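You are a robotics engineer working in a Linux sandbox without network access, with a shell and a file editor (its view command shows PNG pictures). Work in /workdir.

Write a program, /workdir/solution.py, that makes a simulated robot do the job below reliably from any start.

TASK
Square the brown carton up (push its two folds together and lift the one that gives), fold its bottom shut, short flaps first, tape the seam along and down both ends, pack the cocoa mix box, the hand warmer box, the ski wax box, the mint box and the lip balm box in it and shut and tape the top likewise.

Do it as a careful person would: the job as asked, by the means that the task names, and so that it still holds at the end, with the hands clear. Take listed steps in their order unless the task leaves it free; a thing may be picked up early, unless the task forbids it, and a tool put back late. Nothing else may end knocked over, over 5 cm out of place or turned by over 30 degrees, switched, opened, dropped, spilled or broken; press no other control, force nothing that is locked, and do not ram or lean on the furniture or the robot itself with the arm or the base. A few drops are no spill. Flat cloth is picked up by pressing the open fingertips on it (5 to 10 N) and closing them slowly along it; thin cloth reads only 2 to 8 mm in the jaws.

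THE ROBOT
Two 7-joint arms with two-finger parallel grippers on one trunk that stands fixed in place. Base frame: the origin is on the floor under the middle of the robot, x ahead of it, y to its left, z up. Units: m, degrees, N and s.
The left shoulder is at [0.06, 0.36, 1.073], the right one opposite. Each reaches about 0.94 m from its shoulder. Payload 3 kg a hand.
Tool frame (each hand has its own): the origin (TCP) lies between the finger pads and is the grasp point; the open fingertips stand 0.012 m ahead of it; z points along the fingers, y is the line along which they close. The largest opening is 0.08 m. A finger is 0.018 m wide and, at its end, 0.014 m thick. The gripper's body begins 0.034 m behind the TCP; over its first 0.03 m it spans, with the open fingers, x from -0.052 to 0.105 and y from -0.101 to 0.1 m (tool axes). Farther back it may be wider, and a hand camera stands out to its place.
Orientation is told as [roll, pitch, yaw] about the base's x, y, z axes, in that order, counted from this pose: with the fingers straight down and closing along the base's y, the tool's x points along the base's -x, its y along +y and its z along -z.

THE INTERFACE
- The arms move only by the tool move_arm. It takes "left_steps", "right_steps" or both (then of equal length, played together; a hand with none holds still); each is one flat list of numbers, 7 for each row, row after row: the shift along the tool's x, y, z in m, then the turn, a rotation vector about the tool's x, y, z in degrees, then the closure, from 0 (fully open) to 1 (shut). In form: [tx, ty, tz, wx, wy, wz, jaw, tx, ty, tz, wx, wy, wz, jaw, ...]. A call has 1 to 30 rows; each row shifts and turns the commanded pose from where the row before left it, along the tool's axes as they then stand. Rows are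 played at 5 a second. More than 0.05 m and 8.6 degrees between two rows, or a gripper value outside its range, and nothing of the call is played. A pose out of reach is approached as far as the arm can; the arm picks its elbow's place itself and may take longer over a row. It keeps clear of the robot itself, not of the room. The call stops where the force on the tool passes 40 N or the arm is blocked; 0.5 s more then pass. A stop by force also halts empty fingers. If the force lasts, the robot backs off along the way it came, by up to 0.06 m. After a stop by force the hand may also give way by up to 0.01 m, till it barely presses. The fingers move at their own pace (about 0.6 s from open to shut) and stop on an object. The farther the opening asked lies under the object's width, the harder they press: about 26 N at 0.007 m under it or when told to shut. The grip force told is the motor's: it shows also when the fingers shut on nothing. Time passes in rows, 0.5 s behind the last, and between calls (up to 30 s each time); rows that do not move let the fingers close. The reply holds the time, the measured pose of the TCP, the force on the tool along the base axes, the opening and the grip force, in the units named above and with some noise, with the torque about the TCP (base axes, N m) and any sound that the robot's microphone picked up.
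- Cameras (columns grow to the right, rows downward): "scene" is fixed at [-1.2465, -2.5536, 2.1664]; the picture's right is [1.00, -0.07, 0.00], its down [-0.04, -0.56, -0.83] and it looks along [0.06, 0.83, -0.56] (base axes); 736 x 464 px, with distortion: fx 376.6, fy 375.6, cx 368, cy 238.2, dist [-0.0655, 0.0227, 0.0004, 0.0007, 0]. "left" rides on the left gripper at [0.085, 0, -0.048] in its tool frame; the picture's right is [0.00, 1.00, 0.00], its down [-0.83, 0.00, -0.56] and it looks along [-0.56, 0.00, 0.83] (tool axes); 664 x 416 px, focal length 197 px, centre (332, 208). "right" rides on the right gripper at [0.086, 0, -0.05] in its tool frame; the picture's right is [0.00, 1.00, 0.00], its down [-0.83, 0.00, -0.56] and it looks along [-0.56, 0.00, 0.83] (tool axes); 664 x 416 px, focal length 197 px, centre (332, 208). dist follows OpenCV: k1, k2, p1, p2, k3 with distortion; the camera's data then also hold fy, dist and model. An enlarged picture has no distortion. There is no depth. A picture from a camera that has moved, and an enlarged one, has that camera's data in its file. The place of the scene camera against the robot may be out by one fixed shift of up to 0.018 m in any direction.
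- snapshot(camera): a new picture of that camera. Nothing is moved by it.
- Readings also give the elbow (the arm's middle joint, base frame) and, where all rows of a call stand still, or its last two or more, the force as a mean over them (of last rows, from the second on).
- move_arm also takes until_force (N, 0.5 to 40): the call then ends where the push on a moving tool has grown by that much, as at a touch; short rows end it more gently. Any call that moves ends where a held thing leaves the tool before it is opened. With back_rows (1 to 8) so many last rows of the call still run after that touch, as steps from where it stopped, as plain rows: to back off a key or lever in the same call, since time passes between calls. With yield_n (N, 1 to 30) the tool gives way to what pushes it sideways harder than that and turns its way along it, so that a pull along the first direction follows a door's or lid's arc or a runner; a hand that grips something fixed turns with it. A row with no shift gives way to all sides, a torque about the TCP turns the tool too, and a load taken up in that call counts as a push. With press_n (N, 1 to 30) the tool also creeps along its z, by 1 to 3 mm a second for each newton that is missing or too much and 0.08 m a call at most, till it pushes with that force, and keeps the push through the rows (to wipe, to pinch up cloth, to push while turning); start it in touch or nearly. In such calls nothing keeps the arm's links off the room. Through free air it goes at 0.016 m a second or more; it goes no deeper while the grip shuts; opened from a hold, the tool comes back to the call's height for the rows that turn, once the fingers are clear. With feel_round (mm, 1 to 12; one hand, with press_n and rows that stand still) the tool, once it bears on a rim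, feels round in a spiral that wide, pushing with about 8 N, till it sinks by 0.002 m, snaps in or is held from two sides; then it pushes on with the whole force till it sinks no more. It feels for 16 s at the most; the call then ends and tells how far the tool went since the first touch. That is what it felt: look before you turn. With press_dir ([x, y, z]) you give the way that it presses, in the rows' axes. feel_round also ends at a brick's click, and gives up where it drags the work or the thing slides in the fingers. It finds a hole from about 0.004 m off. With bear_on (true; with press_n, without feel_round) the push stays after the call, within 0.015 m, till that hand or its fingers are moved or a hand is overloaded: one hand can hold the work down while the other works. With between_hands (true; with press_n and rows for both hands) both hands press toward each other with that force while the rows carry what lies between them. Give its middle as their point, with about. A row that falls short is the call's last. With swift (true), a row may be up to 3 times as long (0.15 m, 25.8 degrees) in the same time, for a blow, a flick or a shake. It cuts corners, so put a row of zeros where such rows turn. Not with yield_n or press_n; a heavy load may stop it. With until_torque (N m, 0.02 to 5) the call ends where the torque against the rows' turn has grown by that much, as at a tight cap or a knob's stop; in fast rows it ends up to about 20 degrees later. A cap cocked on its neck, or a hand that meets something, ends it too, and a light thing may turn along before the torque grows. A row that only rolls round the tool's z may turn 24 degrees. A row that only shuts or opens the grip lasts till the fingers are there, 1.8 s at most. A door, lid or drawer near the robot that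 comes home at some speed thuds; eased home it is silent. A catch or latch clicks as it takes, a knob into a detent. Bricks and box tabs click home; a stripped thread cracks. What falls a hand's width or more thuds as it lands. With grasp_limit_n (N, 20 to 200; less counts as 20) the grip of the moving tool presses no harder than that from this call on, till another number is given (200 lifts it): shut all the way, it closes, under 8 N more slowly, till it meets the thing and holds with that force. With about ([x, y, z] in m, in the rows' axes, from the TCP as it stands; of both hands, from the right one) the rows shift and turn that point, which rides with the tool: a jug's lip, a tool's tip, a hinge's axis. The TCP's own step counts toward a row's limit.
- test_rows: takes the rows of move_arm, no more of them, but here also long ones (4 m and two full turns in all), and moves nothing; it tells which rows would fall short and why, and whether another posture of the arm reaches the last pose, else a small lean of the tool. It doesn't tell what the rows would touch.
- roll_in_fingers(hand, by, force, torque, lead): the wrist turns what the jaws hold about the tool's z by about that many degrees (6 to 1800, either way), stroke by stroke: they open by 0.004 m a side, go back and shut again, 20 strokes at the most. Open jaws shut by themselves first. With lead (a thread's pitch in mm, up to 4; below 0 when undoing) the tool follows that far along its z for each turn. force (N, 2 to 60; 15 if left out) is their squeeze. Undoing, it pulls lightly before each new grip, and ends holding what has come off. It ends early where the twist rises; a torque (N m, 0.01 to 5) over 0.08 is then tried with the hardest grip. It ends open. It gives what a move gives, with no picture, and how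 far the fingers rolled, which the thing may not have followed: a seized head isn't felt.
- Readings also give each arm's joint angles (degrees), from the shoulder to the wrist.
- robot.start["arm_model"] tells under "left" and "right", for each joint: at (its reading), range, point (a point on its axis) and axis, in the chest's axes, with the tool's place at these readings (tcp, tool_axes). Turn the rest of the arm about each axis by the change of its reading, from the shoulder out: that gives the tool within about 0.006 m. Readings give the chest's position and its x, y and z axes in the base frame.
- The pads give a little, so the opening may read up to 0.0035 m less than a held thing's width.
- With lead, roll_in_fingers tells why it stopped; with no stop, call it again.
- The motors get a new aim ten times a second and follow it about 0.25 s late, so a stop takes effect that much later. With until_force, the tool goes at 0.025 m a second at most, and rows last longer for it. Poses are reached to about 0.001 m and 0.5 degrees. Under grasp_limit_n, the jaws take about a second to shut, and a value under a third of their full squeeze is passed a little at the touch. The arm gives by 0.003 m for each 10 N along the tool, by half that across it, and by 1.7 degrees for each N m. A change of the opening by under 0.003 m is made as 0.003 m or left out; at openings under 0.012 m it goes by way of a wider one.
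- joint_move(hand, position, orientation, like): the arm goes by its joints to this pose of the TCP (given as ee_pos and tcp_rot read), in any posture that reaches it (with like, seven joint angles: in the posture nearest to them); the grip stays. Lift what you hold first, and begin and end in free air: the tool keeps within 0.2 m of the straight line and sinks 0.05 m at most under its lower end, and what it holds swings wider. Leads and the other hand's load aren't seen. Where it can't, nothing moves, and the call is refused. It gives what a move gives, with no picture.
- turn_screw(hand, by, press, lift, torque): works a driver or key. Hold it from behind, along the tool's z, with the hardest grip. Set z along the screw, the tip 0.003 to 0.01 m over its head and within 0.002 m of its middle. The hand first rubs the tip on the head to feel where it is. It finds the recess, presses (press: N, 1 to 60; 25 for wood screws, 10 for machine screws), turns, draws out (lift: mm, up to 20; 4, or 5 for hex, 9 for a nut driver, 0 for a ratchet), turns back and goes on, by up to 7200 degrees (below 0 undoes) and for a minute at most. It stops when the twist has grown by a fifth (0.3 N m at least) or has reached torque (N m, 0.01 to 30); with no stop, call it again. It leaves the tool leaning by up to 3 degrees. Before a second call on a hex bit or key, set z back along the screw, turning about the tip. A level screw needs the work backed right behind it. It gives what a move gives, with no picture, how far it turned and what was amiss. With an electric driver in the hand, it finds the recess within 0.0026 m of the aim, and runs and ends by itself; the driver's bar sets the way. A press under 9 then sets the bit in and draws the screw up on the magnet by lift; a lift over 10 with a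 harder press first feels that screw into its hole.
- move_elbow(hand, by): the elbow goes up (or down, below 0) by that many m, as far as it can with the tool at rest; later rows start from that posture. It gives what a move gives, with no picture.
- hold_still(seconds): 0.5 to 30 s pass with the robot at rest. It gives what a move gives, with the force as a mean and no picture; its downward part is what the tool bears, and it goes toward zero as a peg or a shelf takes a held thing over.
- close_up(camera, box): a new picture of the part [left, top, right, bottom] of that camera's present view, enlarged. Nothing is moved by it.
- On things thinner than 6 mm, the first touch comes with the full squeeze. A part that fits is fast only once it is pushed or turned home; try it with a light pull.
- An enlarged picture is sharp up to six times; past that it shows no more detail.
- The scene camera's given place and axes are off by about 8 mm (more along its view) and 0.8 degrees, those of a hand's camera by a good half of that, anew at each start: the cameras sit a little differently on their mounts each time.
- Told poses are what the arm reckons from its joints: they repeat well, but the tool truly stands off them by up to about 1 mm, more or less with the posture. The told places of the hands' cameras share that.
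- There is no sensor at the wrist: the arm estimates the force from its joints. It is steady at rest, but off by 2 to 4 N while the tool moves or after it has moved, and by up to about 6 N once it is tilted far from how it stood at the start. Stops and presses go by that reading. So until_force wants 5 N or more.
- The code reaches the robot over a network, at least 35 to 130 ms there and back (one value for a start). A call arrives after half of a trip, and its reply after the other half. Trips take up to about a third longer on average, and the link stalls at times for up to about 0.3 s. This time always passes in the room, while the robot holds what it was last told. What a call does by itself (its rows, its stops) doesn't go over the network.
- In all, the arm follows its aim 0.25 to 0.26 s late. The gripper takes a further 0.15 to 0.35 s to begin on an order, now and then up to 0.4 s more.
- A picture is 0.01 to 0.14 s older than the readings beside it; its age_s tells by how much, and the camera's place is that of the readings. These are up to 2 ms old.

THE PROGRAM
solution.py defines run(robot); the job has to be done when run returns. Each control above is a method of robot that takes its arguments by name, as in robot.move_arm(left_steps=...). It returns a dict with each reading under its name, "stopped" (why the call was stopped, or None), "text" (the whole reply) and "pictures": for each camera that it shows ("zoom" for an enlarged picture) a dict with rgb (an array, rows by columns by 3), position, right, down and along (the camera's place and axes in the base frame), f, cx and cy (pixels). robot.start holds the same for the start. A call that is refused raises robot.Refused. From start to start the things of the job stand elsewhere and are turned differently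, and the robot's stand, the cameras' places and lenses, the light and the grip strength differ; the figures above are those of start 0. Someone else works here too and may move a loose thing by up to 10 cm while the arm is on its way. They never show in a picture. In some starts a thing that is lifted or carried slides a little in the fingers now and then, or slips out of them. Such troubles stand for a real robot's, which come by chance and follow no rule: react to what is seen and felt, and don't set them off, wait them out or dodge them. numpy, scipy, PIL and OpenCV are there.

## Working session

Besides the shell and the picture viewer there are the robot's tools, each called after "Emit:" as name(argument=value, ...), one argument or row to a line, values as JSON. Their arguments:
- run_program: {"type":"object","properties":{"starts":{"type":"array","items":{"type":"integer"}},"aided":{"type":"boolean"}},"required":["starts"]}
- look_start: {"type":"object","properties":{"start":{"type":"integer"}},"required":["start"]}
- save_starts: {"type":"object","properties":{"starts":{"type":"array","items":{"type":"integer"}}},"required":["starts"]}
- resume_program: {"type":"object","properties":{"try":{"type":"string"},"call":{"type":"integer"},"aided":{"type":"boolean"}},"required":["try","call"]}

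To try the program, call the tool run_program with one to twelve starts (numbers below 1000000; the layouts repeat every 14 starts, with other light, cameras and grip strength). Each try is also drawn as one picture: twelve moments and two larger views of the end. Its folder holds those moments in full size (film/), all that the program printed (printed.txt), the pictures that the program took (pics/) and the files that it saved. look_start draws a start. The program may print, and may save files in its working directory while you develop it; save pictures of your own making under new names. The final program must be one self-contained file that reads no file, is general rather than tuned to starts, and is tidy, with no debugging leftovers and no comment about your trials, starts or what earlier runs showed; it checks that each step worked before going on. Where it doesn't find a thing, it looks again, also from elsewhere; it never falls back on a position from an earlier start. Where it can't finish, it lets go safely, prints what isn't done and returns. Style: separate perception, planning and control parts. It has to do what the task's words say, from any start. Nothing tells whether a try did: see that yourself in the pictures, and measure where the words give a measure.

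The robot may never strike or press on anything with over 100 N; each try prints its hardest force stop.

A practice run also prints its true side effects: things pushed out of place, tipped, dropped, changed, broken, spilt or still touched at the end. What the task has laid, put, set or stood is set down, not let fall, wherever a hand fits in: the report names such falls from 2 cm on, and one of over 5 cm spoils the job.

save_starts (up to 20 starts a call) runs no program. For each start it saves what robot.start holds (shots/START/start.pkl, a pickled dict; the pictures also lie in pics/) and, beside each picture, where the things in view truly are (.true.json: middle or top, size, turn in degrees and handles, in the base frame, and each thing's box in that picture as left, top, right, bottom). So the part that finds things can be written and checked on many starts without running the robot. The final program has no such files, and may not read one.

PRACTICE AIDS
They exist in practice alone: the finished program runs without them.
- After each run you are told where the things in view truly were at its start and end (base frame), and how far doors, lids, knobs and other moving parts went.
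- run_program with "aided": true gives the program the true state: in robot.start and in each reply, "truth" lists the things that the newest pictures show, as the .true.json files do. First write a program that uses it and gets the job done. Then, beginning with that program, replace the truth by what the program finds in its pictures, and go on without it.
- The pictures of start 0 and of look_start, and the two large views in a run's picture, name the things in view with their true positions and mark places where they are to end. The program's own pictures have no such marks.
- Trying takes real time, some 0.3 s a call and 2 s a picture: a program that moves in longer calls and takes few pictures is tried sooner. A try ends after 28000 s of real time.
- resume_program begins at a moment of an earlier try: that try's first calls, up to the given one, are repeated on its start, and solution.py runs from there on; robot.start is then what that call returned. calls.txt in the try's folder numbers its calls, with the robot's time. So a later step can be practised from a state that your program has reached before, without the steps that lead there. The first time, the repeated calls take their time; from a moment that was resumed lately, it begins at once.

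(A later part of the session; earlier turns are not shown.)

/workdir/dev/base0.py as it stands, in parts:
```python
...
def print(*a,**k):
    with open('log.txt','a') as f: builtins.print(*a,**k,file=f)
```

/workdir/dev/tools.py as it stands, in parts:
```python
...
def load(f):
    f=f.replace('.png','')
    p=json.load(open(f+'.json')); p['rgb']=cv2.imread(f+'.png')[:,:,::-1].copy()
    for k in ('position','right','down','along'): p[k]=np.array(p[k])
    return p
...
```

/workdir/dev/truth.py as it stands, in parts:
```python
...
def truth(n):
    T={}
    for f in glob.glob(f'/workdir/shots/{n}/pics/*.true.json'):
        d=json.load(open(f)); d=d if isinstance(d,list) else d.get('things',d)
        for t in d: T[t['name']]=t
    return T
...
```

```bash
cd /workdir; cat dev/build.sh; cat dev/overlay_log.py; cat dev/overlay_truth.py; cat dev/overlay_zoom.py dev/overlay_exp.py; cat dev/resume.py dev/dv.py dev/last.sh; ls dev; ls runs | tail -12
```

```text
#!/bin/bash
# build.sh [overlay ...]
cd /workdir; cat src/[1-6]_*.py > solution.py
for o in "$@"; do cat dev/overlay_$o.py >> solution.py; done
python3 -m py_compile solution.py && wc -l solution.py


# ---------------- development overlay: logging ----------------
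import builtins, json, pickle, os, time, traceback
from scipy.optimize import least_squares
def log(*a):
    with open('log.txt','a') as f: builtins.print(*a,file=f)
DEV=dict(truth=[],n=0,job=None,call=0,shots=[],t=0)
def fmt(v,k=1000): return str(np.round(np.asarray(v,float)*k).astype(int).tolist()).replace(', ',',')
def brief():
    s={t['name'].replace('brown carton ','').replace(' flap','').replace(' bottom','B').replace(' top','T').replace('ack','').replace('ront','').replace('eft','').replace('ight',''):round(t['now']) for t in DEV['truth'] if 'now' in t and abs(t['now'])>2 and abs(t['now']-90)>1.5 and t['name'] not in('brown carton right wall','brown carton back wall')}
    t=TT('brown carton')
    return ' '.join(f'{k}{v}' for k,v in sorted(s.items()))+(f" {fmt(t['centre'])}{t['yaw']:.0f}/{t['tilt']}" if t else '')
def TT(name): return next((t for t in DEV['truth'] if t['name']==name),None)
class Spy:
    def __init__(s,robot): s._r=robot; s.start=robot.start; s.Refused=robot.Refused; DEV['truth']=robot.start.get('truth') or []
    def __getattr__(s,name):
        f=getattr(s._r,name)
        def call(**kw):
            r=f(**kw); DEV['call']+=1; DEV['t']=r.get('time',DEV['t'])
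            if name=='snapshot':
                DEV['shots'].append(dict(call=DEV['call'],hand=kw['camera'],truth=r.get('truth'),pic={k:v for k,v in r['pictures'][kw['camera']].items() if k!='rgb'},reading={k:v for k,v in DEV['job'].arms.reading.items() if k not in('truth','pictures','arm_model','text')}))
                r['pictures'][kw['camera']]['call']=DEV['call']
                cv2.imwrite(f"s{DEV['call']:03d}.png",np.asarray(r['pictures'][kw['camera']]['rgb'])[:,:,::-1])
                if 'truth' in r:
                    fresh={t['name']:t for t in (DEV['truth'] if DEV.get('lastsnap')==DEV['call']-1 else [])}; fresh.update({t['name']:t for t in r['truth']}); DEV['truth']=list(fresh.values()); DEV['lastsnap']=DEV['call']
            else:
                if 'truth' in r: DEV['truth']=r['truth']
                hs=[h for h in SIDE if h+'_steps' in kw]
                who=[x.name for x in traceback.extract_stack()[-5:-1] if x.name not in('move','note','<lambda>','call','wrapped','run')]
                extra=[l for l in r['text'].split('\n') if l.strip() and not l.startswith(('left_','right_','chest','time')) and 'joints allow' not in l]
                log(f"  {DEV['call']} t{r.get('time')} {'>'.join(who[-2:])}",' '.join(f"{h[0]}{fmt(r[h+'_ee_pos'])}F{fmt(r[h+'_force'],1)}w{r[h+'_grip_width']*1000:.0f}"+(' q'+fmt(r[h+'_joint angles'],1) if DEV.get('q') else '') for h in hs),brief(),*[e[:150] for e in extra])
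            return r
        return call
def plain(x):
    if isinstance(x,Pose): return ('Pose',x.p,x.R,x.gap)
    if isinstance(x,Box): return ('Box',x.name,plain(x.pose))
    if isinstance(x,Gun): return ('Gun',plain(x.pose))
    if isinstance(x,Carton): return ('Carton',plain(x.pose),x.stance,x.skew,x.flaps)
    if isinstance(x,Scene): return ('Scene',x.table,plain(x.carton),plain(x.gun),plain(x.loose),plain(x.packed))
    if isinstance(x,dict): return ('View',x['call']) if 'rgb' in x else {k:plain(v) for k,v in x.items()}
    if hasattr(x,'rgb'): return ('View',x.call)
    if isinstance(x,(list,tuple)): return [plain(v) for v in x]
    return x
DEV['cases']=[]
def show(x):
    if isinstance(x,Carton): return f"{x.stance}{fmt(x.pose.p)} yaw{x.pose.yaw:.1f} skew{x.skew:.1f} {fmt(x.flaps,1)}"
    if isinstance(x,(Box,Gun)): return f"{x.name}{fmt(x.pose.p)} yaw{x.pose.yaw:.1f} tilt{np.degrees(np.arccos(min(1,abs(x.pose.R[2,2])))):.0f}"
    if isinstance(x,Scene): return f"table {x.table:.4f} "+'; '.join(show(t) for t in (x.carton,x.gun,*x.loose.values()))
    return str(x)
_Job_init=Job.__init__
def _init(s,robot): _Job_init(s,robot); DEV['job']=s
Job.__init__=_init
_steps=Job.steps
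def _logged_steps(s):
    def wrap(what,f):
        def wrapped():
            log(f"== {what} (call {DEV['call']}, t {DEV['t']})")
            DEV.setdefault('states',{})[DEV['call']]=(what,plain(s.scene),plain(s.gun_home),plain(getattr(s.eyes,'mounts',None)))
            try: f()
            except Trouble as t: log('TROUBLE',what,t); raise
        return wrapped
    return [(w,wrap(w,f)) for w,f in _steps(s)]
Job.steps=_logged_steps
_run=run
def run(robot):
    t0=time.time()
    try: _run(Spy(robot))
    except Exception: log(traceback.format_exc()); raise
    finally:
        pickle.dump({k:DEV.get(k) for k in ('shots','cases','states')},open('dev.pkl','wb')); log(f"END call {DEV['call']} t {DEV['t']} real {time.time()-t0:.0f} cpu {time.process_time():.0f}")


# ---------------- development overlay: sight from the truth ----------------
def true_box(name,guess=None,truth=None):
    t=next((t for t in (truth or DEV['truth']) if t['name']==name),None)
    if t is None: return None
    yaw=t['yaw'] if guess is None else nearest(t['yaw'],guess.pose.yaw,180)
    if t['tilt']>3: log('   tilted',t)
    return Box(name,level(*t['centre'],yaw))
def true_gun(truth=None):
    t=next((t for t in (truth or DEV['truth']) if t['name']=='red tape gun'),None)
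    if t is not None and t['tilt']>3: log('   tilted',t)
    return t and Gun(level(*t['centre'],t['yaw'])@Pose((0.1415,-0.0505,0)))
def true_carton(guess,truth=None):
    truth=truth or DEV['truth']
    ts=[t for t in truth if t['name'].startswith('brown carton') and 'centre' in t]
    if len(ts)<3: return None
    P=np.array([t['centre'] for t in ts]); best=None
    def make(x): return Carton(guess.pose@level(x[0],x[1],0,x[2]*300),guess.stance,guess.skew+(x[3]*300 if guess.stance!='flat' else 0),guess.flaps+x[4:]*1000*(guess.stance!='flat'))
    def cen(c): return np.array([b.pose.p for b in c.blocks()])
    C0=cen(guess); wall=np.array([not t['name'].endswith('flap') for t in ts]); 
    for sh in [np.zeros(3)]+[P[wall][0]-c for c in C0[:4] if wall.any()]:
        x=np.zeros(12); x[:2]=(sh@guess.pose.R)[:2]
        for it in range(2):
            D=np.linalg.norm(P[:,None]-cen(make(x))[None],axis=2); D[wall,4:]+=1; D[~wall,:4]+=1; idx=D.argmin(1)
            r=least_squares(lambda x:np.r_[(cen(make(x))[idx]-P).ravel(),x[3:]*0.02],x,max_nfev=6); x=r.x
        if best is None or r.cost<best[0]: best=(r.cost,x)
        if best[0]<1e-6*len(ts)*3: break
    rms=np.sqrt(2*best[0]/len(ts))
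    if rms>0.003: log(f'   true carton rms {rms:.4f}')
    return make(best[1]) if rms<0.01 else None
def true_held(guess):
    t=TT('red tape gun' if isinstance(guess,Gun) else guess.name)
    if t is None: return guess
    if isinstance(guess,Gun):
        h,c=np.array(t['handles'][0]),np.array(t['centre']); h0,c0=np.array([-0.235,0.033,0]),np.array([-0.1415,0.0505,0]); G=guess.pose.R
        ax=np.cross(unit(G@(c0-h0)),unit(c-h)); n=G[:,1]; G=turn(np.degrees(ax@n)*n)@G
        return Gun(Pose((h+c)/2-G@(h0+c0)/2,G))
    R=guess.pose.R; now=np.degrees(np.arcsin(R[2,0])); want=t['tilt']*(1 if now>-1 else -1)
    return Box(guess.name,Pose(t['centre'],R@turn((now-want)*Y) if abs(now-want)>1.5 else R))
def recorded(kind,f):
    def g(views,*a):
        out=f(views,*a); DEV['cases'].append((kind,plain(views),plain(a),plain(out),DEV['truth']))
        extra=''
        if kind=='held': d=a[0].pose.inverse()@out.pose; extra=f' moved{fmt(d.p)} {fmt(turn_vector(d.R),1)}'
        elif kind in('box','gun','packed','carton') and out is not None and a[0].pose.apart(out.pose)[0]>0.006: extra=' MOVED %.3f %.0f'%a[0].pose.apart(out.pose)
        log(f'   see {kind}:',show(out),extra); return out
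    return g
def _things(views,table=0.74):
    T={t['name']:t for s in DEV['shots'] for t in s['truth']}; T=list(T.values()); t=next(t for t in T if t['name']=='brown carton inside')
    f=level(*t['top'][:2],table,t['yaw']+90)@Pose((0.0445,-0.075,0)); c=true_carton(Carton(f,'flat',FLAT_SKEW),T)
    log('   leaflet',[(t['centre'],t['size'],t['yaw']) for t in T if t['name']=='leaflet'])
    return Scene(table,c,true_gun(T),{n:true_box(n,None,T) for n in GOODS})
def _there(views,c):
    t=true_carton(c); return t is None or (t.pose.apart(c.pose)[0]<0.005 and t.pose.apart(c.pose)[1]<3)
find_things=recorded('things',_things)
find_carton=recorded('carton',lambda v,g,bends=():true_carton(g))
_is=recorded('there',_there); is_there=lambda c,v:_is(v,c)
find_box=recorded('box',lambda v,g:true_box(g.name,g))
find_gun=recorded('gun',lambda v,g:true_gun())
find_held=recorded('held',lambda v,g,p:true_held(g))
find_packed=recorded('packed',lambda v,g,s:true_box(g.name,g))


def zoom(job,cam,point,size,name):
    r=job.arms.robot._r; p=r.snapshot(camera=cam)['pictures'][cam] if cam!='scene' else DEV.setdefault('scenecam',None) or r.snapshot(camera='scene')['pictures']['scene']
    if cam=='scene': DEV['scenecam']=p
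    d=np.asarray(point)-p['position']; z=d@p['along']; x,y=d@p['right']/z,d@p['down']/z
    if 'dist' in p and p['dist'] is not None:
        k=p['dist']; r2=x*x+y*y; g=1+k[0]*r2+k[1]*r2*r2; x*=g; y*=g
    u,v=p['cx']+p['f']*x,p['cy']+p.get('fy',p['f'])*y; w=p['f']*size/z
    q=r.close_up(camera=cam,box=[u-w,v-w*.63,u+w,v+w*.63])['pictures']['zoom']
    cv2.imwrite(name+'.png',np.asarray(q['rgb'])[:,:,::-1]); pickle.dump(q,open(name+'.pkl','wb'))


_tape=Job.tape
def exp_tape(self):
    try: _tape(self)
    finally:
        if not self.held:
            m=self.scene.carton.middle; self.park('left')
            self.travel({'right':m@Pose((0.1,0,0.13),tool(180,0),FULL_GAP)}); self.eyes.look('right'); self.park('right')
            self.travel({'left':m@Pose((-0.14,0,0.13),tool(0,0),FULL_GAP)}); self.eyes.look('left')
Job.tape=exp_tape
# resume.py RUN_NUMBER CALL : appends an overlay that restores the job's state as it was at that call
import sys,glob,pickle,base64
d=glob.glob(f'/workdir/runs/{int(sys.argv[1]):03d}_*/')[0]; D=pickle.load(open(d+'dev.pkl','rb'))
if len(sys.argv)<3: print({k:v[0] for k,v in D['states'].items()}); sys.exit()
c=int(sys.argv[2]); blob=base64.b64encode(pickle.dumps(D['states'][c])).decode()
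open('/workdir/solution.py','a').write(f'''

import base64
def unplain(x):
    if isinstance(x,tuple) and x and isinstance(x[0],str):
        k=x[0]
        if k=='Pose': return Pose(*x[1:])
        if k in('Box','Gun','Carton','Scene'): return globals()[k](*[unplain(v) for v in x[1:]])
    if isinstance(x,dict): return {{k:unplain(v) for k,v in x.items()}}
    if isinstance(x,list): return [unplain(v) for v in x]
    return x
_all_steps=Job.steps
def _resumed(s):
    what,scene,home,mounts=pickle.loads(base64.b64decode("{blob}"))
    s.scene,s.gun_home=unplain(scene),unplain(home); DEV['call']={c}
    if mounts is not None: s.eyes.mounts=unplain(mounts)
    steps=_all_steps(s); return steps[[w for w,_ in steps].index(what):]
Job.steps=_resumed
''')
print(d,c,D['states'][c][0])
import sys,glob,pickle,cv2,numpy as np
sys.path.insert(0,'/workdir')
np.set_printoptions(suppress=True,precision=4,linewidth=200)
def rundir(n): return glob.glob(f'/workdir/runs/{int(n):03d}_*/')[0]
_c={}
def dev(n):
    if n not in _c: _c[n]=pickle.load(open(rundir(n)+'dev.pkl','rb'))
    return _c[n]
def shot(n,call):
    s=next(s for s in dev(n)['shots'] if s['call']==call); p=dict(s['pic']); p['rgb']=cv2.imread(rundir(n)+f's{call:03d}.png')[:,:,::-1].copy()
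    for k in ('position','right','down','along'): p[k]=np.array(p[k])
    return p,s
#!/bin/bash
# newest run folder
ls -d /workdir/runs/*/ | sort -V | tail -${1:-1} | head -1
base0.py
build.sh
dv.py
kin.py
last.sh
lay.py
m.py
overlay_exp.py
overlay_log.py
overlay_truth.py
overlay_zoom.py
plan_test.py
resume.py
show.sh
steps.py
t1.py
t2.py
tools.py
truth.py
041_start5
042_start5
043_start5
044_start5
045_start5
046_start5
047_start5
048_start5
049_start5
050_start0
050_start6
050_start9
```

```bash
cd /workdir; ls runs/050*; tail -30 runs/050_start6*/log.txt 2>/dev/null | cut -c1-330
```

```text
runs/050_start0:
calls.txt
dev.pkl
film
film.png
log.txt
pics
printed.txt
s002.png
s003.png
s005.png
s006.png
s008.png
s009.png
s011.png
s012.png
s019.png
s024.png
s027.png
s032.png
s035.png
s040.png
s043.png
s048.png
s050.png
s051.png
s062.png
s063.png
s065.png
s066.png
s076.png
s077.png
s079.png
s080.png
s087.png
s088.png
s090.png
s091.png
s098.png
s099.png
s102.png
s115.png
s116.png
s119.png
s123.png
s124.png
s126.png
s135.png
s170.png
s175.png
s177.png
s178.png
s181.png
s184.png
s186.png
s187.png
s197.png
s198.png
s200.png
s201.png
s211.png
s212.png
s214.png
s215.png
s222.png
s223.png
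s226.png
s233.png
s234.png
s240.png
s243.png
s249.png
s250.png
s256.png
s259.png
solution.py

runs/050_start6:
calls.txt
dev.pkl
film
film.png
log.txt
pics
printed.txt
s002.png
s003.png
s005.png
s006.png
s008.png
s009.png
s011.png
s012.png
s019.png
s024.png
s027.png
solution.py

runs/050_start9:
calls.txt
dev.pkl
film
film.png
log.txt
pics
printed.txt
s002.png
s003.png
s005.png
s006.png
s008.png
s009.png
s011.png
s012.png
s019.png
s024.png
s027.png
solution.py
  1 t2.0 survey l[600,180,1072]F[-1,0,0]w80 r[600,-300,1073]F[0,-1,-1]w80 
   leaflet []
   see things: table 0.7400 flat[691,8,740] yaw-16.2 skew88.0 [0,0,0,0,0,0,0,0]; tape gun[857,-466,769] yaw6.0 tilt0; cocoa mix box[863,242,758] yaw4.0 tilt0; hand warmer box[724,287,758] yaw5.0 tilt0; ski wax box[594,288,754] yaw97.0 tilt0; mint box[751,-291,752] yaw48.0 tilt0; lip balm box[892,-193,751] yaw-94.0 tilt0 
  4 t4.7 survey>travel l[736,162,1001]F[-2,0,0]w80 r[647,-146,999]F[0,-1,1]w80 
  7 t8.1 survey>travel l[736,162,1000]F[-1,-2,0]w80 r[647,-145,1000]F[0,1,1]w80 
  10 t11.4 survey>travel l[736,162,1000]F[0,-1,0]w80 r[647,-146,1000]F[0,0,-1]w80  [712,80,742]-106/0
  13 t15.8 feel_table>travel r[580,-280,802]F[-2,1,0]w0  [712,80,742]-106/0
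  14 t17.3 survey>feel_table r[581,-280,767]F[0,0,-1]w0  [712,80,742]-106/0
  15 t19.3 survey>feel_table r[580,-280,752]F[0,0,0]w0  [712,80,742]-106/0 stopped in row 7 (right hand): the force on the tool changed by as much as was asked; the commanded pose now lies on the row's line, as far along as t
  16 t20.4 survey>feel_table r[580,-280,801]F[0,0,0]w0  [712,80,742]-106/0
   leaflet [([1.055, -0.1, 0.873], [0.42, 0.193, 0.265], -92.0)]
   see things: table 0.7399 flat[691,8,740] yaw-16.2 skew88.0 [0,0,0,0,0,0,0,0]; tape gun[857,-466,769] yaw6.0 tilt0; cocoa mix box[863,242,758] yaw4.0 tilt0; hand warmer box[724,287,758] yaw5.0 tilt0; ski wax box[594,288,754] yaw97.0 tilt0; mint box[751,-291,752] yaw48.0 tilt0; lip balm box[892,-193,751] yaw-94.0 tilt0 
== make room for the carton (call 16, t 20.4)
  17 t29.8 park>travel l[560,280,1080]F[0,-2,0]w80  [712,80,742]-106/0
  18 t33.0 approach>travel r[893,-192,846]F[1,0,-1]w32  [712,80,742]-106/0
   see box: lip balm box[892,-193,751] yaw-94.0 tilt0 
  20 t34.1 slide>approach r[893,-192,846]F[0,0,-1]w32  [712,80,742]-106/0
  21 t35.7 make_room>slide r[893,-192,787]F[0,0,-1]w32  [712,80,742]-106/0
  22 t37.0 make_room>slide r[894,-192,776]F[-2,0,8]w32  [712,80,742]-106/0
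  23 t41.8 make_room>slide r[873,-194,857]F[-1,2,1]w32  [712,80,742]-106/0
   see box: lip balm box[874,-194,751] yaw-128.0 tilt0 
  25 t43.1 park>travel l[560,280,1079]F[-1,-1,1]w80  [712,80,742]-106/0
  26 t46.0 approach>travel r[880,-192,846]F[-1,1,-1]w0  [712,80,742]-106/0
   see box: lip balm box[874,-194,751] yaw-128.0 tilt0 
  28 t46.9 slide>approach r[880,-192,846]F[-1,1,-1]w0  [712,80,742]-106/0
  29 t48.5 make_room>slide r[879,-192,786]F[0,0,0]w0  [712,80,742]-106/0
  30 t49.8 make_room>slide r[880,-192,776]F[-3,0,7]w0  [712,80,742]-106/0
  31 t50.9 make_room>slide r[880,-192,776]F[0,-1,0]w4  [712,80,742]-106/0 stops so far: 1, the hardest at 40 N stopped in row 3 (right hand): the force on the tool passed its limit at 40 N (the readings are from after the stop); the commanded pose is now the me
TROUBLE make room for the carton stopped in row 3 (right hand): the force on the tool passed its limit at 40 N (the readings are from after the stop); the commanded pose is now the measured one
END call 31 t 50.9 real 48 cpu 6
```

```bash
cd /workdir; cat dev/plan_test.py; cat dev/lay.py; cat dev/truth.py; cat dev/m.py; time python3 dev/plan_test.py 2>&1 | tail -60
```

```text
import sys,time; sys.path.insert(0,'/workdir'); sys.path.insert(0,'/workdir/dev')
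from solution import *
from truth import truth
np.set_printoptions(suppress=True,precision=3,linewidth=200)
GUNS={0:([0.76,-0.53,0.769],0),4:([0.76,-0.53,0.769],0),13:([0.76,-0.53,0.769],0)}
def scene_of(n):
    T=list(truth(n).values()); t=next(t for t in T if t['name']=='brown carton inside')
    f=level(*t['top'][:2],0.74,t['yaw']+90)@Pose((0.0445,-0.075,0))
    return Scene(0.74,Carton(f,'flat',FLAT_SKEW),true_gun(T) or Gun(level(*GUNS[n][0],GUNS[n][1])@Pose((0.1415,-0.0505,0))),{k:true_box(k,None,T) for k in GOODS})
if __name__=='__main__':
    scene=scene_of(5); t0=time.time()
    grips={name:useful_grips(packing_scene(scene,name),name) for name in GOODS}; print(time.time()-t0)
    for name,gs in grips.items():
        for g in gs:
            p,short=setting_down(packing_scene(scene,name),Box(name,g.inverse())); q=work_pose(.74).inverse()@p
            print(name,g.p,'pitch %.0f'%np.degrees(np.arcsin(g.R[0,2])),'-> tcp',q.p,'pitch %.0f'%np.degrees(np.arcsin(-q.R[2,0])),'short %.3f'%short)
    for n in range(14):
        scene=scene_of(n); t0=time.time(); out=[]
        for _ in range(12):
            room=needed_room(scene); futures={name:packing_scene(scene,name) for name in GOODS}
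            def is_good(box,margin=0.012): return clearance(room,box.blocks())>margin and grasping(futures[box.name],box,grips[box.name],margin)
            awk=sorted([b for b in scene.loose.values() if not is_good(b,0.005)],key=lambda b:-b.pose.p[0])
            if not awk: break
            for b in awk:
                s=sliding(scene,b,is_good)
                if s: break
            else: out.append(f'STUCK {[b.name for b in awk]}'); break
            nb=Box(b.name,s[1]@s[0].inverse()@b.pose); out.append(f"{b.name.split()[0]}({'room' if clearance(room,b.blocks())<0.005 else 'grasp'}) {fmt((nb.pose.p-b.pose.p)[:2])} {nearest(nb.pose.yaw-b.pose.yaw,0):.0f} gap{s[0].gap*1000:.0f} tilt{np.degrees(np.arccos(-s[0].R[2,2])):.0f}"); scene.loose[b.name]=nb
        print(n,'%.1fs'%(time.time()-t0),' | '.join(out))
import sys; sys.path.insert(0,'dev')
from truth import *
import cv2
S=420
def px(p): return (int((0.5-p[1])*S),int((1.12-p[0])*S))
def rect(c,s,yaw):
    a=np.radians(yaw); u=np.array([np.cos(a),np.sin(a)]); v=np.array([-u[1],u[0]])
    return np.array([px(np.array(c[:2])+i*u*s[0]/2+j*v*s[1]/2) for i,j in ((1,1),(1,-1),(-1,-1),(-1,1))])
col={'cocoa':(200,80,0),'hand':(0,140,255),'ski':(0,220,220),'mint':(0,170,0),'lip':(0,0,220),'red':(0,0,130),'leaf':(90,90,90)}
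ims=[]
for n in range(14):
    T=truth(n); im=np.full((int(0.66*S),int(1.18*S),3),235,np.uint8)
    t=dict(T['brown carton inside']); a=np.radians(t['yaw']); u=-np.array([np.cos(a),np.sin(a)]); t['centre']=np.array(t['top'][:2])+0.0445*np.array([u[1],-u[0]])
    cv2.fillPoly(im,[rect(np.array(t['centre'][:2])-0.075*u,(0.37,0.251),t['yaw'])],(130,170,200))
    for k,t in T.items():
        if k.split()[0][:5] in col or k[:4] in col:
            c=col.get(k.split()[0][:5]) or col[k[:4]]
            cv2.fillPoly(im,[rect(t['centre'],t['size'],t['yaw'])],c)
    cv2.polylines(im,[rect((0.66,-0.06),(0.223,0.154),-15),rect((0.66,-0.06),(0.223,0.30),-15)],True,(0,0,0),1)
    cv2.line(im,px((0.52,0.5)),px((0.52,-0.7)),(0,0,0)); cv2.putText(im,str(n),(5,20),0,0.7,(0,0,0),2); cv2.rectangle(im,(0,0),im.shape[1::-1],(0,0,0))
    ims.append(im)
    s=start(n); print(n,{k:(v['rgb'].shape[:2],round(v['f'],1),v['cx'],v['cy'],v.get('dist')) for k,v in s['pictures'].items() if k!='scene'}, s['chest position'] if 'chest position' in s else '', [k for k in s['pictures']['left'] if k not in('rgb',)] if n==0 else '')
ims.append(np.zeros_like(ims[0]))
cv2.imwrite('v/lay.png',np.vstack([np.hstack(ims[i:i+3]) for i in range(0,15,3)]))
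import json,glob,pickle,numpy as np
def truth(n):
    T={}
    for f in glob.glob(f'/workdir/shots/{n}/pics/*.true.json'):
        d=json.load(open(f)); d=d if isinstance(d,list) else d.get('things',d)
        for t in d: T[t['name']]=t
    return T
def start(n): return pickle.load(open(f'/workdir/shots/{n}/start.pkl','rb'))
import sys,cv2,numpy as np,os
# montage: m.py out cols [scale] files...   (hand pictures are turned by 180 if name ends with @)
out=sys.argv[1]; cols=int(sys.argv[2]); sc=float(sys.argv[3]); ims=[]
for f in sys.argv[4:]:
    fl=f.endswith('@'); f=f.rstrip('@')
    im=cv2.imread(f)
    if im is None: continue
    if fl: im=im[::-1,::-1].copy()
    im=cv2.resize(im,None,fx=sc,fy=sc,interpolation=cv2.INTER_AREA if sc<1 else cv2.INTER_CUBIC)
    cv2.putText(im,os.path.basename(f)[:-4],(3,14),0,0.5,(0,0,0),3); cv2.putText(im,os.path.basename(f)[:-4],(3,14),0,0.5,(0,255,255),1); ims.append(im)
h=max(i.shape[0] for i in ims); w=max(i.shape[1] for i in ims)
rows=(len(ims)+cols-1)//cols
M=np.zeros((rows*h,cols*w,3),np.uint8)
for k,i in enumerate(ims): M[k//cols*h:k//cols*h+i.shape[0],k%cols*w:k%cols*w+i.shape[1]]=i
cv2.imwrite(out,M); print(M.shape)
4.204599142074585
cocoa mix box [0.036 0.    0.014] pitch -25 -> tcp [ 0.051 -0.004  0.077] pitch 5 short -0.002
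cocoa mix box [0.036 0.    0.014] pitch -31 -> tcp [ 0.044 -0.008  0.083] pitch 5 short -0.002
cocoa mix box [0.036 0.    0.014] pitch -37 -> tcp [ 0.042 -0.008  0.084] pitch -0 short -0.002
cocoa mix box [0.036 0.    0.014] pitch -18 -> tcp [ 0.053 -0.003  0.077] pitch 10 short 0.000
cocoa mix box [0.036 0.    0.014] pitch -10 -> tcp [ 0.056 -0.001  0.082] pitch 15 short 0.008
hand warmer box [0.    0.    0.014] pitch 0 -> tcp [ 0.043 -0.008  0.073] pitch -0 short -0.002
hand warmer box [0.    0.    0.014] pitch 10 -> tcp [ 0.046 -0.007  0.077] pitch 5 short -0.002
hand warmer box [0.    0.    0.014] pitch -10 -> tcp [ 0.037 -0.011  0.081] pitch -0 short -0.002
hand warmer box [0.034 0.    0.014] pitch 0 -> tcp [0.059 0.    0.1  ] pitch 20 short -0.002
hand warmer box [0.    0.    0.014] pitch 20 -> tcp [ 0.049 -0.005  0.081] pitch 10 short -0.002
hand warmer box [0.034 0.    0.014] pitch -10 -> tcp [ 0.054 -0.002  0.106] pitch 15 short -0.002
hand warmer box [0.034 0.    0.014] pitch -18 -> tcp [ 0.051 -0.004  0.109] pitch 10 short -0.002
hand warmer box [0.034 0.    0.014] pitch -25 -> tcp [ 0.049 -0.005  0.111] pitch 5 short -0.002
hand warmer box [0.034 0.    0.014] pitch -31 -> tcp [ 0.048 -0.005  0.112] pitch -0 short -0.002
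hand warmer box [0.034 0.    0.014] pitch -37 -> tcp [ 0.041 -0.009  0.117] pitch -0 short -0.002
ski wax box [0.032 0.    0.01 ] pitch -37 -> tcp [-0.042  0.015  0.076] pitch 5 short -0.002
ski wax box [0.032 0.    0.01 ] pitch -31 -> tcp [-0.043  0.015  0.079] pitch 10 short 0.002
ski wax box [0.032 0.    0.01 ] pitch -25 -> tcp [-0.049  0.011  0.078] pitch 10 short 0.006
mint box [0.024 0.    0.008] pitch -18 -> tcp [-0.052  0.01   0.081] pitch 10 short -0.002
mint box [0.024 0.    0.008] pitch -25 -> tcp [-0.051  0.011  0.082] pitch 5 short -0.002
mint box [0.024 0.    0.008] pitch -31 -> tcp [-0.046  0.013  0.087] pitch 5 short -0.002
mint box [0.024 0.    0.008] pitch -37 -> tcp [-0.045  0.013  0.087] pitch -0 short -0.002
mint box [0.024 0.    0.008] pitch -10 -> tcp [-0.055  0.009  0.084] pitch 15 short 0.004
mint box [0.    0.    0.008] pitch 20 -> tcp [-0.052  0.01   0.075] pitch 5 short 0.010
lip balm box [0.    0.    0.007] pitch 0 -> tcp [-0.046  0.013  0.075] pitch -0 short -0.002
lip balm box [0.021 0.    0.007] pitch 0 -> tcp [-0.059  0.006  0.09 ] pitch 15 short -0.002
lip balm box [0.    0.    0.007] pitch 10 -> tcp [-0.048  0.012  0.078] pitch 5 short -0.002
lip balm box [0.    0.    0.007] pitch -10 -> tcp [-0.043  0.015  0.081] pitch -0 short -0.002
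lip balm box [0.021 0.    0.007] pitch -10 -> tcp [-0.057  0.008  0.094] pitch 10 short -0.002
lip balm box [0.    0.    0.007] pitch 20 -> tcp [-0.049  0.011  0.081] pitch 10 short -0.002
lip balm box [0.021 0.    0.007] pitch -18 -> tcp [-0.051  0.01   0.101] pitch 10 short -0.002
lip balm box [0.021 0.    0.007] pitch -25 -> tcp [-0.05   0.011  0.102] pitch 5 short -0.002
lip balm box [0.021 0.    0.007] pitch -31 -> tcp [-0.049  0.011  0.103] pitch -0 short -0.002
lip balm box [0.021 0.    0.007] pitch -37 -> tcp [-0.045  0.014  0.107] pitch -0 short -0.002
0 0.4s lip(grasp) [0,20] 0 gap32 tilt15 | cocoa(grasp) [40,0] 0 gap57 tilt0 | ski(grasp) [0,0] 30 gap47 tilt0
1 0.3s lip(grasp) [0,0] 60 gap32 tilt30 | ski(grasp) [0,0] 30 gap47 tilt0
2 0.3s cocoa(grasp) [20,20] 0 gap57 tilt0 | lip(room) [20,-20] 0 gap27 tilt0 | mint(room) [-20,0] 0 gap32 tilt0
3 1.1s mint(grasp) [80,0] 0 gap0 tilt30 | lip(grasp) [20,0] -30 gap27 tilt0
4 0.3s cocoa(grasp) [-40,40] 0 gap57 tilt30 | mint(room) [0,-40] 0 gap32 tilt0
5 0.6s lip(grasp) [0,0] -30 gap32 tilt15 | cocoa(grasp) [0,0] -30 gap57 tilt0 | mint(grasp) [-40,0] -30 gap32 tilt0
6 2.2s lip(grasp) [-20,0] -60 gap32 tilt30 | mint(grasp) [40,40] 60 gap32 tilt0
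7 0.2s lip(grasp) [-60,0] 0 gap27 tilt30 | mint(room) [0,-20] 0 gap32 tilt0
8 0.4s lip(grasp) [-20,-20] 30 gap27 tilt0
9 0.7s cocoa(grasp) [-40,120] -30 gap57 tilt30 | ski(grasp) [0,0] 30 gap47 tilt0 | mint(room) [-40,-40] 0 gap32 tilt0
10 0.3s ski(grasp) [40,20] 30 gap47 tilt0
11 0.9s cocoa(grasp) [-40,0] 0 gap57 tilt15 | lip(grasp) [0,0] -30 gap32 tilt15 | mint(grasp) [-60,0] 0 gap32 tilt0
12 0.2s cocoa(grasp) [-60,0] 0 gap56 tilt15
13 0.0s 
real	0m15.246s
user	0m14.340s
sys	0m0.209s
```

View /workdir/v/lay.png

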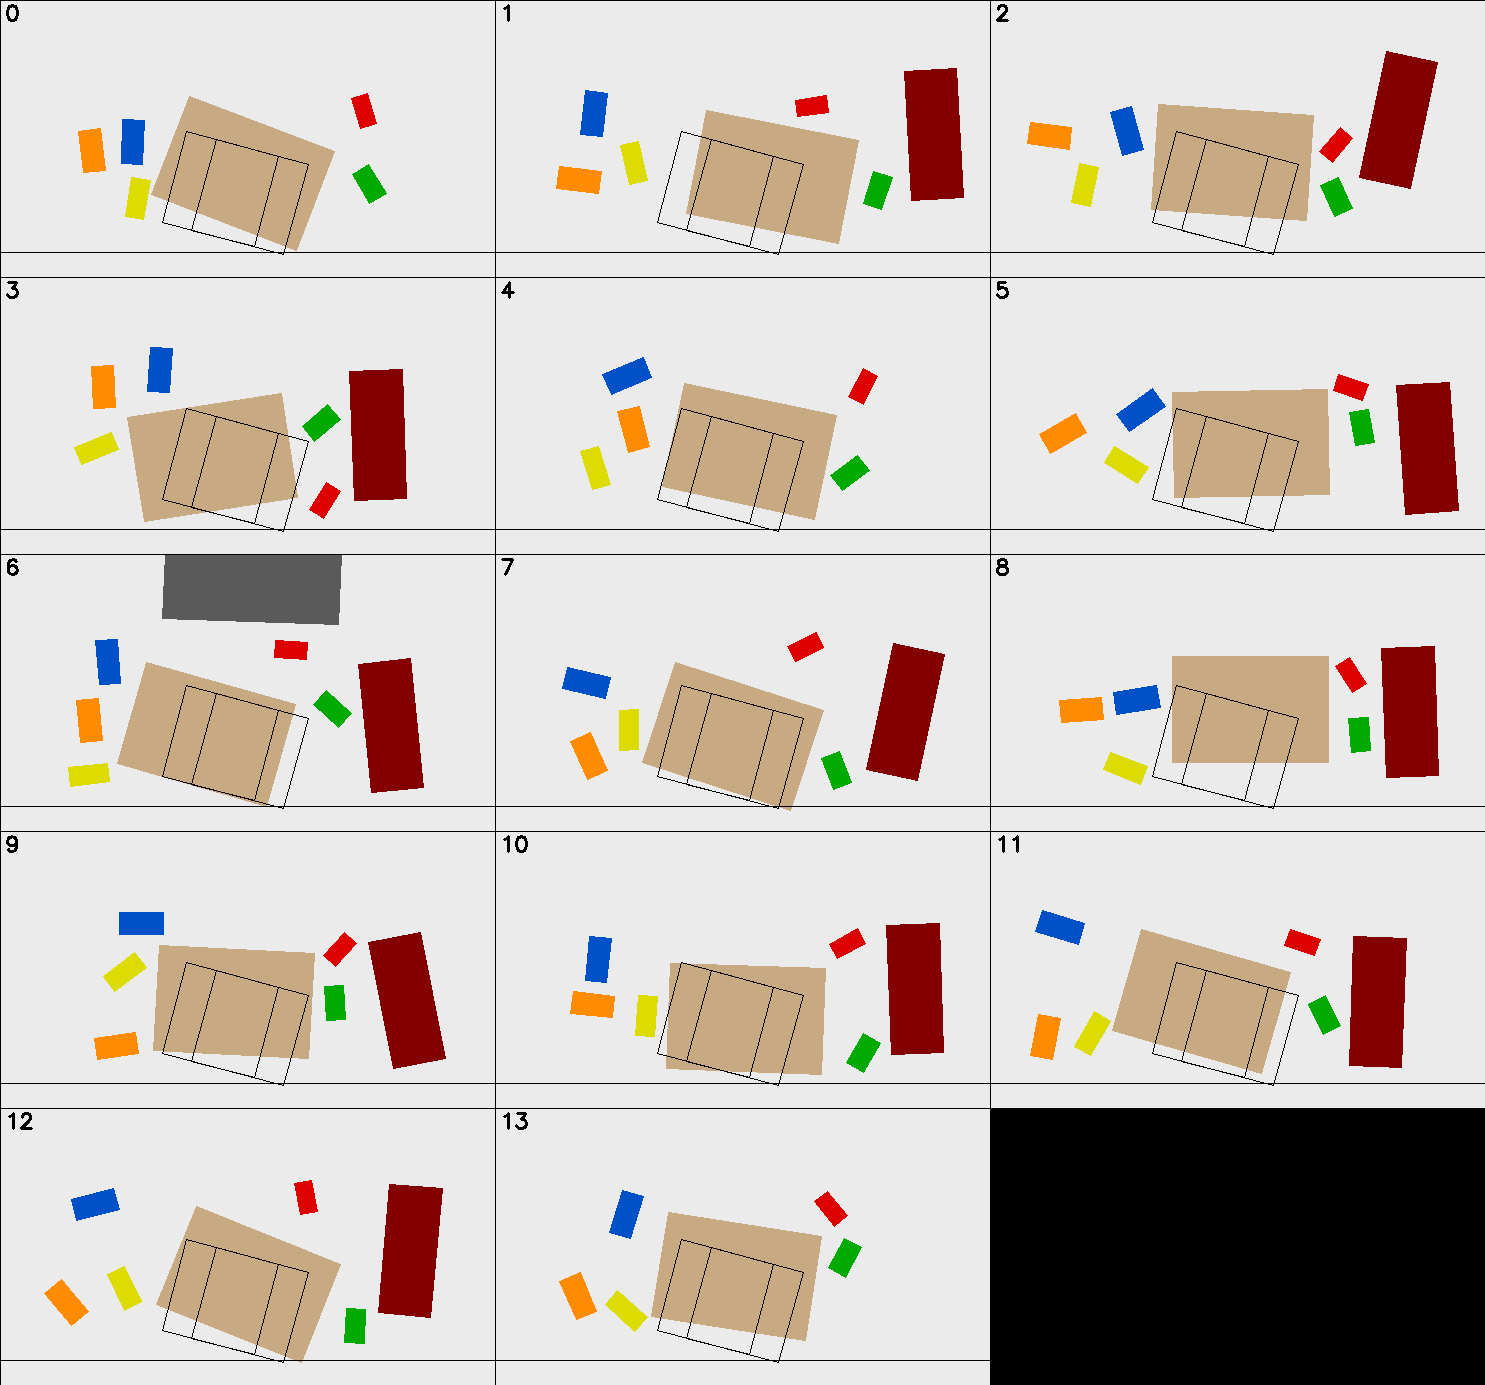

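```bash
cd /workdir; grep -n "slide\|see box" runs/050_start0/log.txt | head -50 | cut -c1-200; echo; tail -14 runs/050_start9/log.txt | cut -c1-260
```

```text
17:   see box: lip balm box[856,-367,751] yaw16.0 tilt0 
18:  20 t39.2 slide>approach r[860,-371,846]F[0,0,-1]w32  [734,-9,742]-111/0
19:  21 t40.8 make_room>slide r[860,-371,786]F[-2,1,0]w32  [734,-9,742]-111/0
20:  22 t42.3 make_room>slide r[860,-370,776]F[-5,3,9]w32  [734,-9,742]-111/0
21:  23 t45.9 make_room>slide r[819,-330,855]F[0,0,-1]w32  [734,-9,742]-111/0
22:   see box: lip balm box[816,-329,751] yaw16.0 tilt0 
25:   see box: cocoa mix box[782,184,758] yaw-2.0 tilt0 
26:  28 t54.5 slide>approach l[782,183,859]F[0,-2,2]w57  [734,-9,742]-111/0
27:  29 t56.1 make_room>slide l[783,183,799]F[-1,-1,3]w57  [734,-9,742]-111/0
28:  30 t57.6 make_room>slide l[783,183,788]F[-2,1,10]w57  [734,-9,742]-111/0
29:  31 t60.8 make_room>slide l[823,183,868]F[-1,0,1]w57  [734,-9,742]-111/0
30:   see box: cocoa mix box[819,182,758] yaw-2.0 tilt0 
33:   see box: mint box[682,-379,752] yaw-148.0 tilt0 
34:  36 t68.7 slide>approach r[682,-379,846]F[-2,2,1]w32  [734,-9,742]-111/0
35:  37 t70.3 make_room>slide r[682,-380,786]F[-1,0,0]w32  [734,-9,742]-111/0
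36:  38 t71.8 make_room>slide r[682,-379,776]F[-5,1,8]w32  [734,-9,742]-111/0
37:  39 t74.7 make_room>slide r[682,-360,856]F[0,1,-4]w32  [734,-9,742]-111/0
38:   see box: mint box[682,-361,752] yaw-148.0 tilt0 
41:   see box: ski wax box[648,172,754] yaw171.0 tilt0 
42:  44 t83.1 slide>approach l[649,173,850]F[1,-1,4]w47  [734,-9,742]-111/0
43:  45 t84.8 make_room>slide l[650,173,791]F[2,-1,4]w47  [734,-9,742]-111/0
44:  46 t86.2 make_room>slide l[650,173,780]F[-3,0,15]w47  [734,-9,742]-111/0
45:  47 t89.9 make_room>slide l[649,173,860]F[1,-1,2]w47  [734,-9,742]-111/0
46:   see box: ski wax box[649,171,754] yaw-161.0 tilt0 
215:   see box: cocoa mix box[819,182,758] yaw178.0 tilt0 
233:   see box: hand warmer box[761,281,758] yaw7.0 tilt0 
250:   see box: ski wax box[649,171,754] yaw19.0 tilt0 

   see box: cocoa mix box[899,164,758] yaw90.0 tilt0 
  20 t32.7 slide>approach l[901,165,860]F[0,-2,0]w57 
  21 t34.4 make_room>slide l[901,165,799]F[0,0,1]w57 
  22 t35.7 make_room>slide l[902,164,790]F[-3,0,8]w57 
  23 t40.7 make_room>slide l[860,284,870]F[-1,0,1]w57 
   see box: cocoa mix box[859,236,758] yaw73.0 tilt0  MOVED 0.048 13
  25 t42.0 park>travel r[560,-400,1079]F[0,-1,0]w80  [717,17,742]-93/0
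  26 t44.5 approach>travel l[865,238,860]F[-1,0,0]w57  [717,17,742]-93/0
   see box: cocoa mix box[859,236,758] yaw73.0 tilt0 
  28 t45.4 slide>approach l[865,237,860]F[0,0,0]w57 
  29 t47.0 make_room>slide l[864,237,800]F[0,-1,0]w57 
  30 t48.6 make_room>slide l[864,237,790]F[-1,-1,0]w57  stops so far: 1, the hardest at 40 N stopped in row 4 (left hand): the force on the tool passed its limit at 40 N (the readings are from after the stop); the commanded pose is now the mea
TROUBLE make room for the carton stopped in row 4 (left hand): the force on the tool passed its limit at 40 N (the readings are from after the stop); the commanded pose is now the measured one
END call 30 t 48.6 real 47 cpu 6
```

```bash
cd /workdir; python3 - <<'E'
import pickle,numpy as np
for d in ('050_start6','050_start9','050_start0'):
    D=pickle.load(open(f'runs/{d}/dev.pkl','rb'))
    for s in D['shots']:
        if 16<s['call']<48:
            h=s['hand']; r=s['reading']; print(d,s['call'],h,np.round(r[h+'_ee_pos'],3),r[h+'_tcp_rot'],r[h+'_joint angles'])
E
tail -5 runs/050_start9/calls.txt | cut -c1-300; cat runs/050_start9/printed.txt
```

```text
050_start6 19 right [ 0.893 -0.192  0.846] [-0.3, -30.1, 26.2] [3.0, 62.2, 11.8, 65.8, -1.8, 23.9, -18.7]
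050_start6 24 right [ 0.873 -0.194  0.857] [0.0, -30.1, -33.8] [33.8, 63.9, -30.9, 65.2, 4.2, 37.0, 54.2]
050_start6 27 right [ 0.88  -0.192  0.846] [0.0, -14.9, 21.9] [12.3, 65.4, -2.1, 52.5, 6.2, 47.7, -13.9]
050_start9 19 left [0.901 0.165 0.86 ] [0.1, -29.7, 0.0] [17.3, 64.0, -6.3, 59.2, -4.7, 28.4, 19.6]
050_start9 24 left [0.86  0.284 0.87 ] [0.3, -29.7, -29.7] [-14.0, 52.7, 23.2, 83.0, -7.7, 21.0, -26.7]
050_start9 27 left [0.865 0.238 0.86 ] [0.0, -14.8, 12.8] [10.1, 57.2, -1.1, 65.0, -6.8, 44.3, 26.8]
050_start0 19 right [ 0.86  -0.371  0.846] [0.0, -14.9, -43.8] [12.1, 58.5, -17.2, 66.5, 4.9, 46.1, 44.9]
050_start0 24 right [ 0.819 -0.33   0.855] [0.0, -14.9, -43.7] [18.2, 49.5, -18.4, 82.0, 3.7, 40.5, 48.2]
050_start0 27 left [0.782 0.183 0.858] [0.1, 0.0, 88.1] [13.6, 49.4, 0.2, 75.3, -0.1, 55.5, 101.9]
050_start0 32 left [0.823 0.183 0.868] [0.0, 0.0, 88.0] [13.4, 58.8, -0.7, 56.7, 0.7, 64.6, 100.8]
050_start0 35 right [ 0.682 -0.379  0.846] [-0.1, -0.1, -58.1] [15.1, 31.9, -17.5, 110.9, 14.4, 39.3, 46.9]
050_start0 40 right [ 0.682 -0.36   0.856] [-0.1, -0.1, -58.0] [16.9, 30.7, -17.5, 111.1, 13.6, 40.2, 49.2]
050_start0 43 left [0.649 0.173 0.85 ] [0.0, 0.4, -98.9] [1.0, 30.9, 17.3, 111.8, -14.6, 39.4, -71.6]
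26 44.5 s move_arm
27 44.6 s snapshot
28 45.4 s move_arm
29 47.0 s move_arm
30 48.6 s move_arm
Could not make room for the carton: stopped in row 4 (left hand): the force on the tool passed its limit at 40 N (the readings are from after the stop); the commanded pose is now the measured one.
Not done: make room for the carton; square the carton up; stand the carton bottom up; spread the long bottom flaps; fold the short bottom flaps; fold the long bottom flaps; tape the bottom; tip the carton on its end; stand the carton upright; spread the long top flaps; pack the cocoa mix box; pack the hand warmer box; pack the ski wax box; pack the mint box; pack the lip balm box; fold the short top flaps; fold the long top flaps; tape the top.
```

```bash
cd /workdir; python3 dev/m.py v/a.png 2 1 runs/050_start9/s019.png runs/050_start9/s027.png runs/050_start6/s019.png runs/050_start6/s027.png
```

```text
(832, 1328, 3)
```

View /workdir/v/a.png

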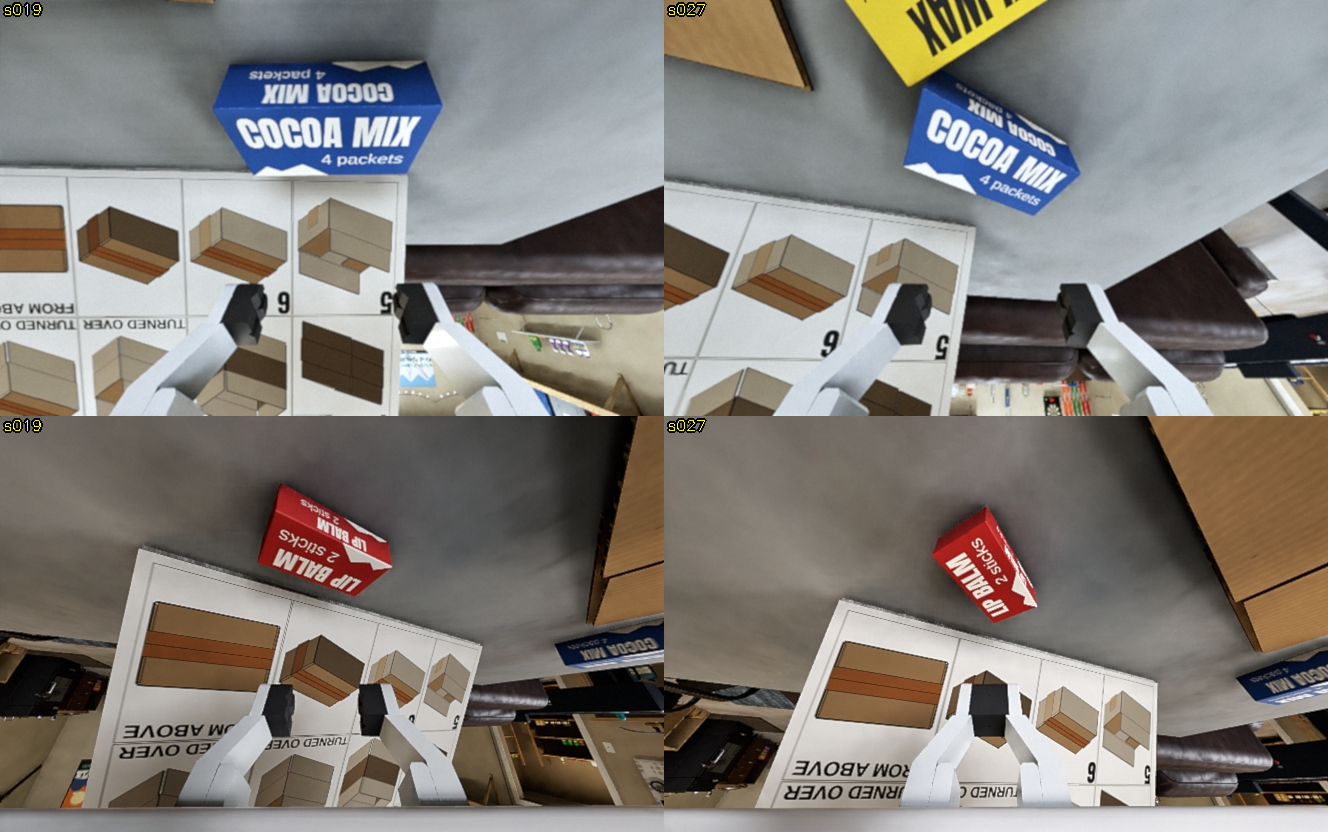

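```bash
cd /workdir; git init -q . 2>/dev/null; printf 'runs\nshots\npics\nv\n__pycache__\nstart0\n' > .gitignore; git add -A >/dev/null 2>&1; git -c user.name=me -c user.email=me@x commit -qm "before regrasp" 2>&1 | tail -1
grep -h "leaflet \[(" runs/*/log.txt | sort | uniq -c; python3 - <<'E'
import sys; sys.path.insert(0,'dev')
from truth import *
for n in range(14):
    T=truth(n); print(n,[ (k,t.get('centre'),t.get('size'),t.get('yaw')) for k,t in T.items() if 'carton' not in k and 'box' not in k])
E
sed -n 248,268p runs/050_start0/log.txt | cut -c1-300
```

```text
bash: line 145: git: command not found
      1    leaflet [([1.031, -0.186, 0.873], [0.42, 0.193, 0.265], -96.0)]
      1    leaflet [([1.041, -0.146, 0.873], [0.42, 0.193, 0.265], -88.0)]
      1    leaflet [([1.055, -0.1, 0.873], [0.42, 0.193, 0.265], -92.0)]
      1    leaflet [([1.056, 0.024, 0.873], [0.42, 0.193, 0.265], -92.0)]
0 []
1 [('red tape gun', [0.8, -0.545, 0.769], [0.307, 0.125, 0.058], 3.0)]
2 [('red tape gun', [0.834, -0.473, 0.769], [0.307, 0.125, 0.058], -12.0)]
3 [('red tape gun', [0.743, -0.401, 0.769], [0.307, 0.125, 0.058], 2.0)]
4 []
5 [('red tape gun', [0.712, -0.542, 0.769], [0.307, 0.125, 0.058], 4.0)]
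6 [('red tape gun', [0.711, -0.431, 0.769], [0.307, 0.125, 0.058], 6.0), ('leaflet', [1.055, -0.1, 0.873], [0.42, 0.193, 0.265], -92.0)]
7 [('red tape gun', [0.744, -0.477, 0.769], [0.307, 0.125, 0.058], -12.0)]
8 [('red tape gun', [0.743, -0.501, 0.769], [0.307, 0.125, 0.058], 2.0)]
9 [('red tape gun', [0.716, -0.469, 0.769], [0.307, 0.125, 0.058], 11.0)]
10 [('red tape gun', [0.743, -0.501, 0.769], [0.307, 0.125, 0.058], 2.0)]
11 [('red tape gun', [0.713, -0.423, 0.769], [0.307, 0.125, 0.058], -2.0)]
12 [('red tape gun', [0.78, -0.477, 0.769], [0.307, 0.125, 0.058], -5.0)]
13 []
  257 t571.5 park>travel r[560,-400,1080]F[0,2,0]w80 bT-74 fT-73 [679,12,792]-16/90
  258 t574.8 approach>travel l[677,182,836]F[2,1,4]w67 fT-73 l wall88 [679,12,792]-16/90
   see box: ski wax box[649,171,754] yaw19.0 tilt0 
  260 t575.8 pack>approach l[677,182,836]F[2,0,3]w67 fT-73 l wall88 [679,12,792]-16/90
  261 t577.8 pack l[677,182,766]F[1,-2,4]w67 fT-73 l wall88 [679,12,792]-16/90
  262 t579.5 pack>grip l[677,182,766]F[-1,-2,7]w44 fT-73 l wall88 [679,12,792]-16/90
  263 t581.1 pack l[678,182,816]F[0,0,3]w44 fT-73 l wall88 [679,12,792]-16/90
  264 t584.3 approach>travel l[668,121,968]F[0,1,2]w37 fT-73 l wall88 [676,11,792]-15/90 heard: thud stopped in row 12 (left hand): the held thing left the tool; the commanded pose is now the measured one
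TROUBLE pack the ski wax box stopped in row 12 (left hand): the held thing left the tool; the commanded pose is now the measured one
END call 264 t 584.3 real 720 cpu 16
```

```bash
cd /workdir; r=runs/050_start0; python3 dev/m.py v/a.png 3 0.8 $r/s002.png $r/s005.png $r/s008.png $r/s011.png $r/s003.png $r/s006.png $r/s009.png $r/s012.png $r/s050.png $r/s062.png $r/s065.png $r/s076.png
```

```text
(1332, 1593, 3)
```

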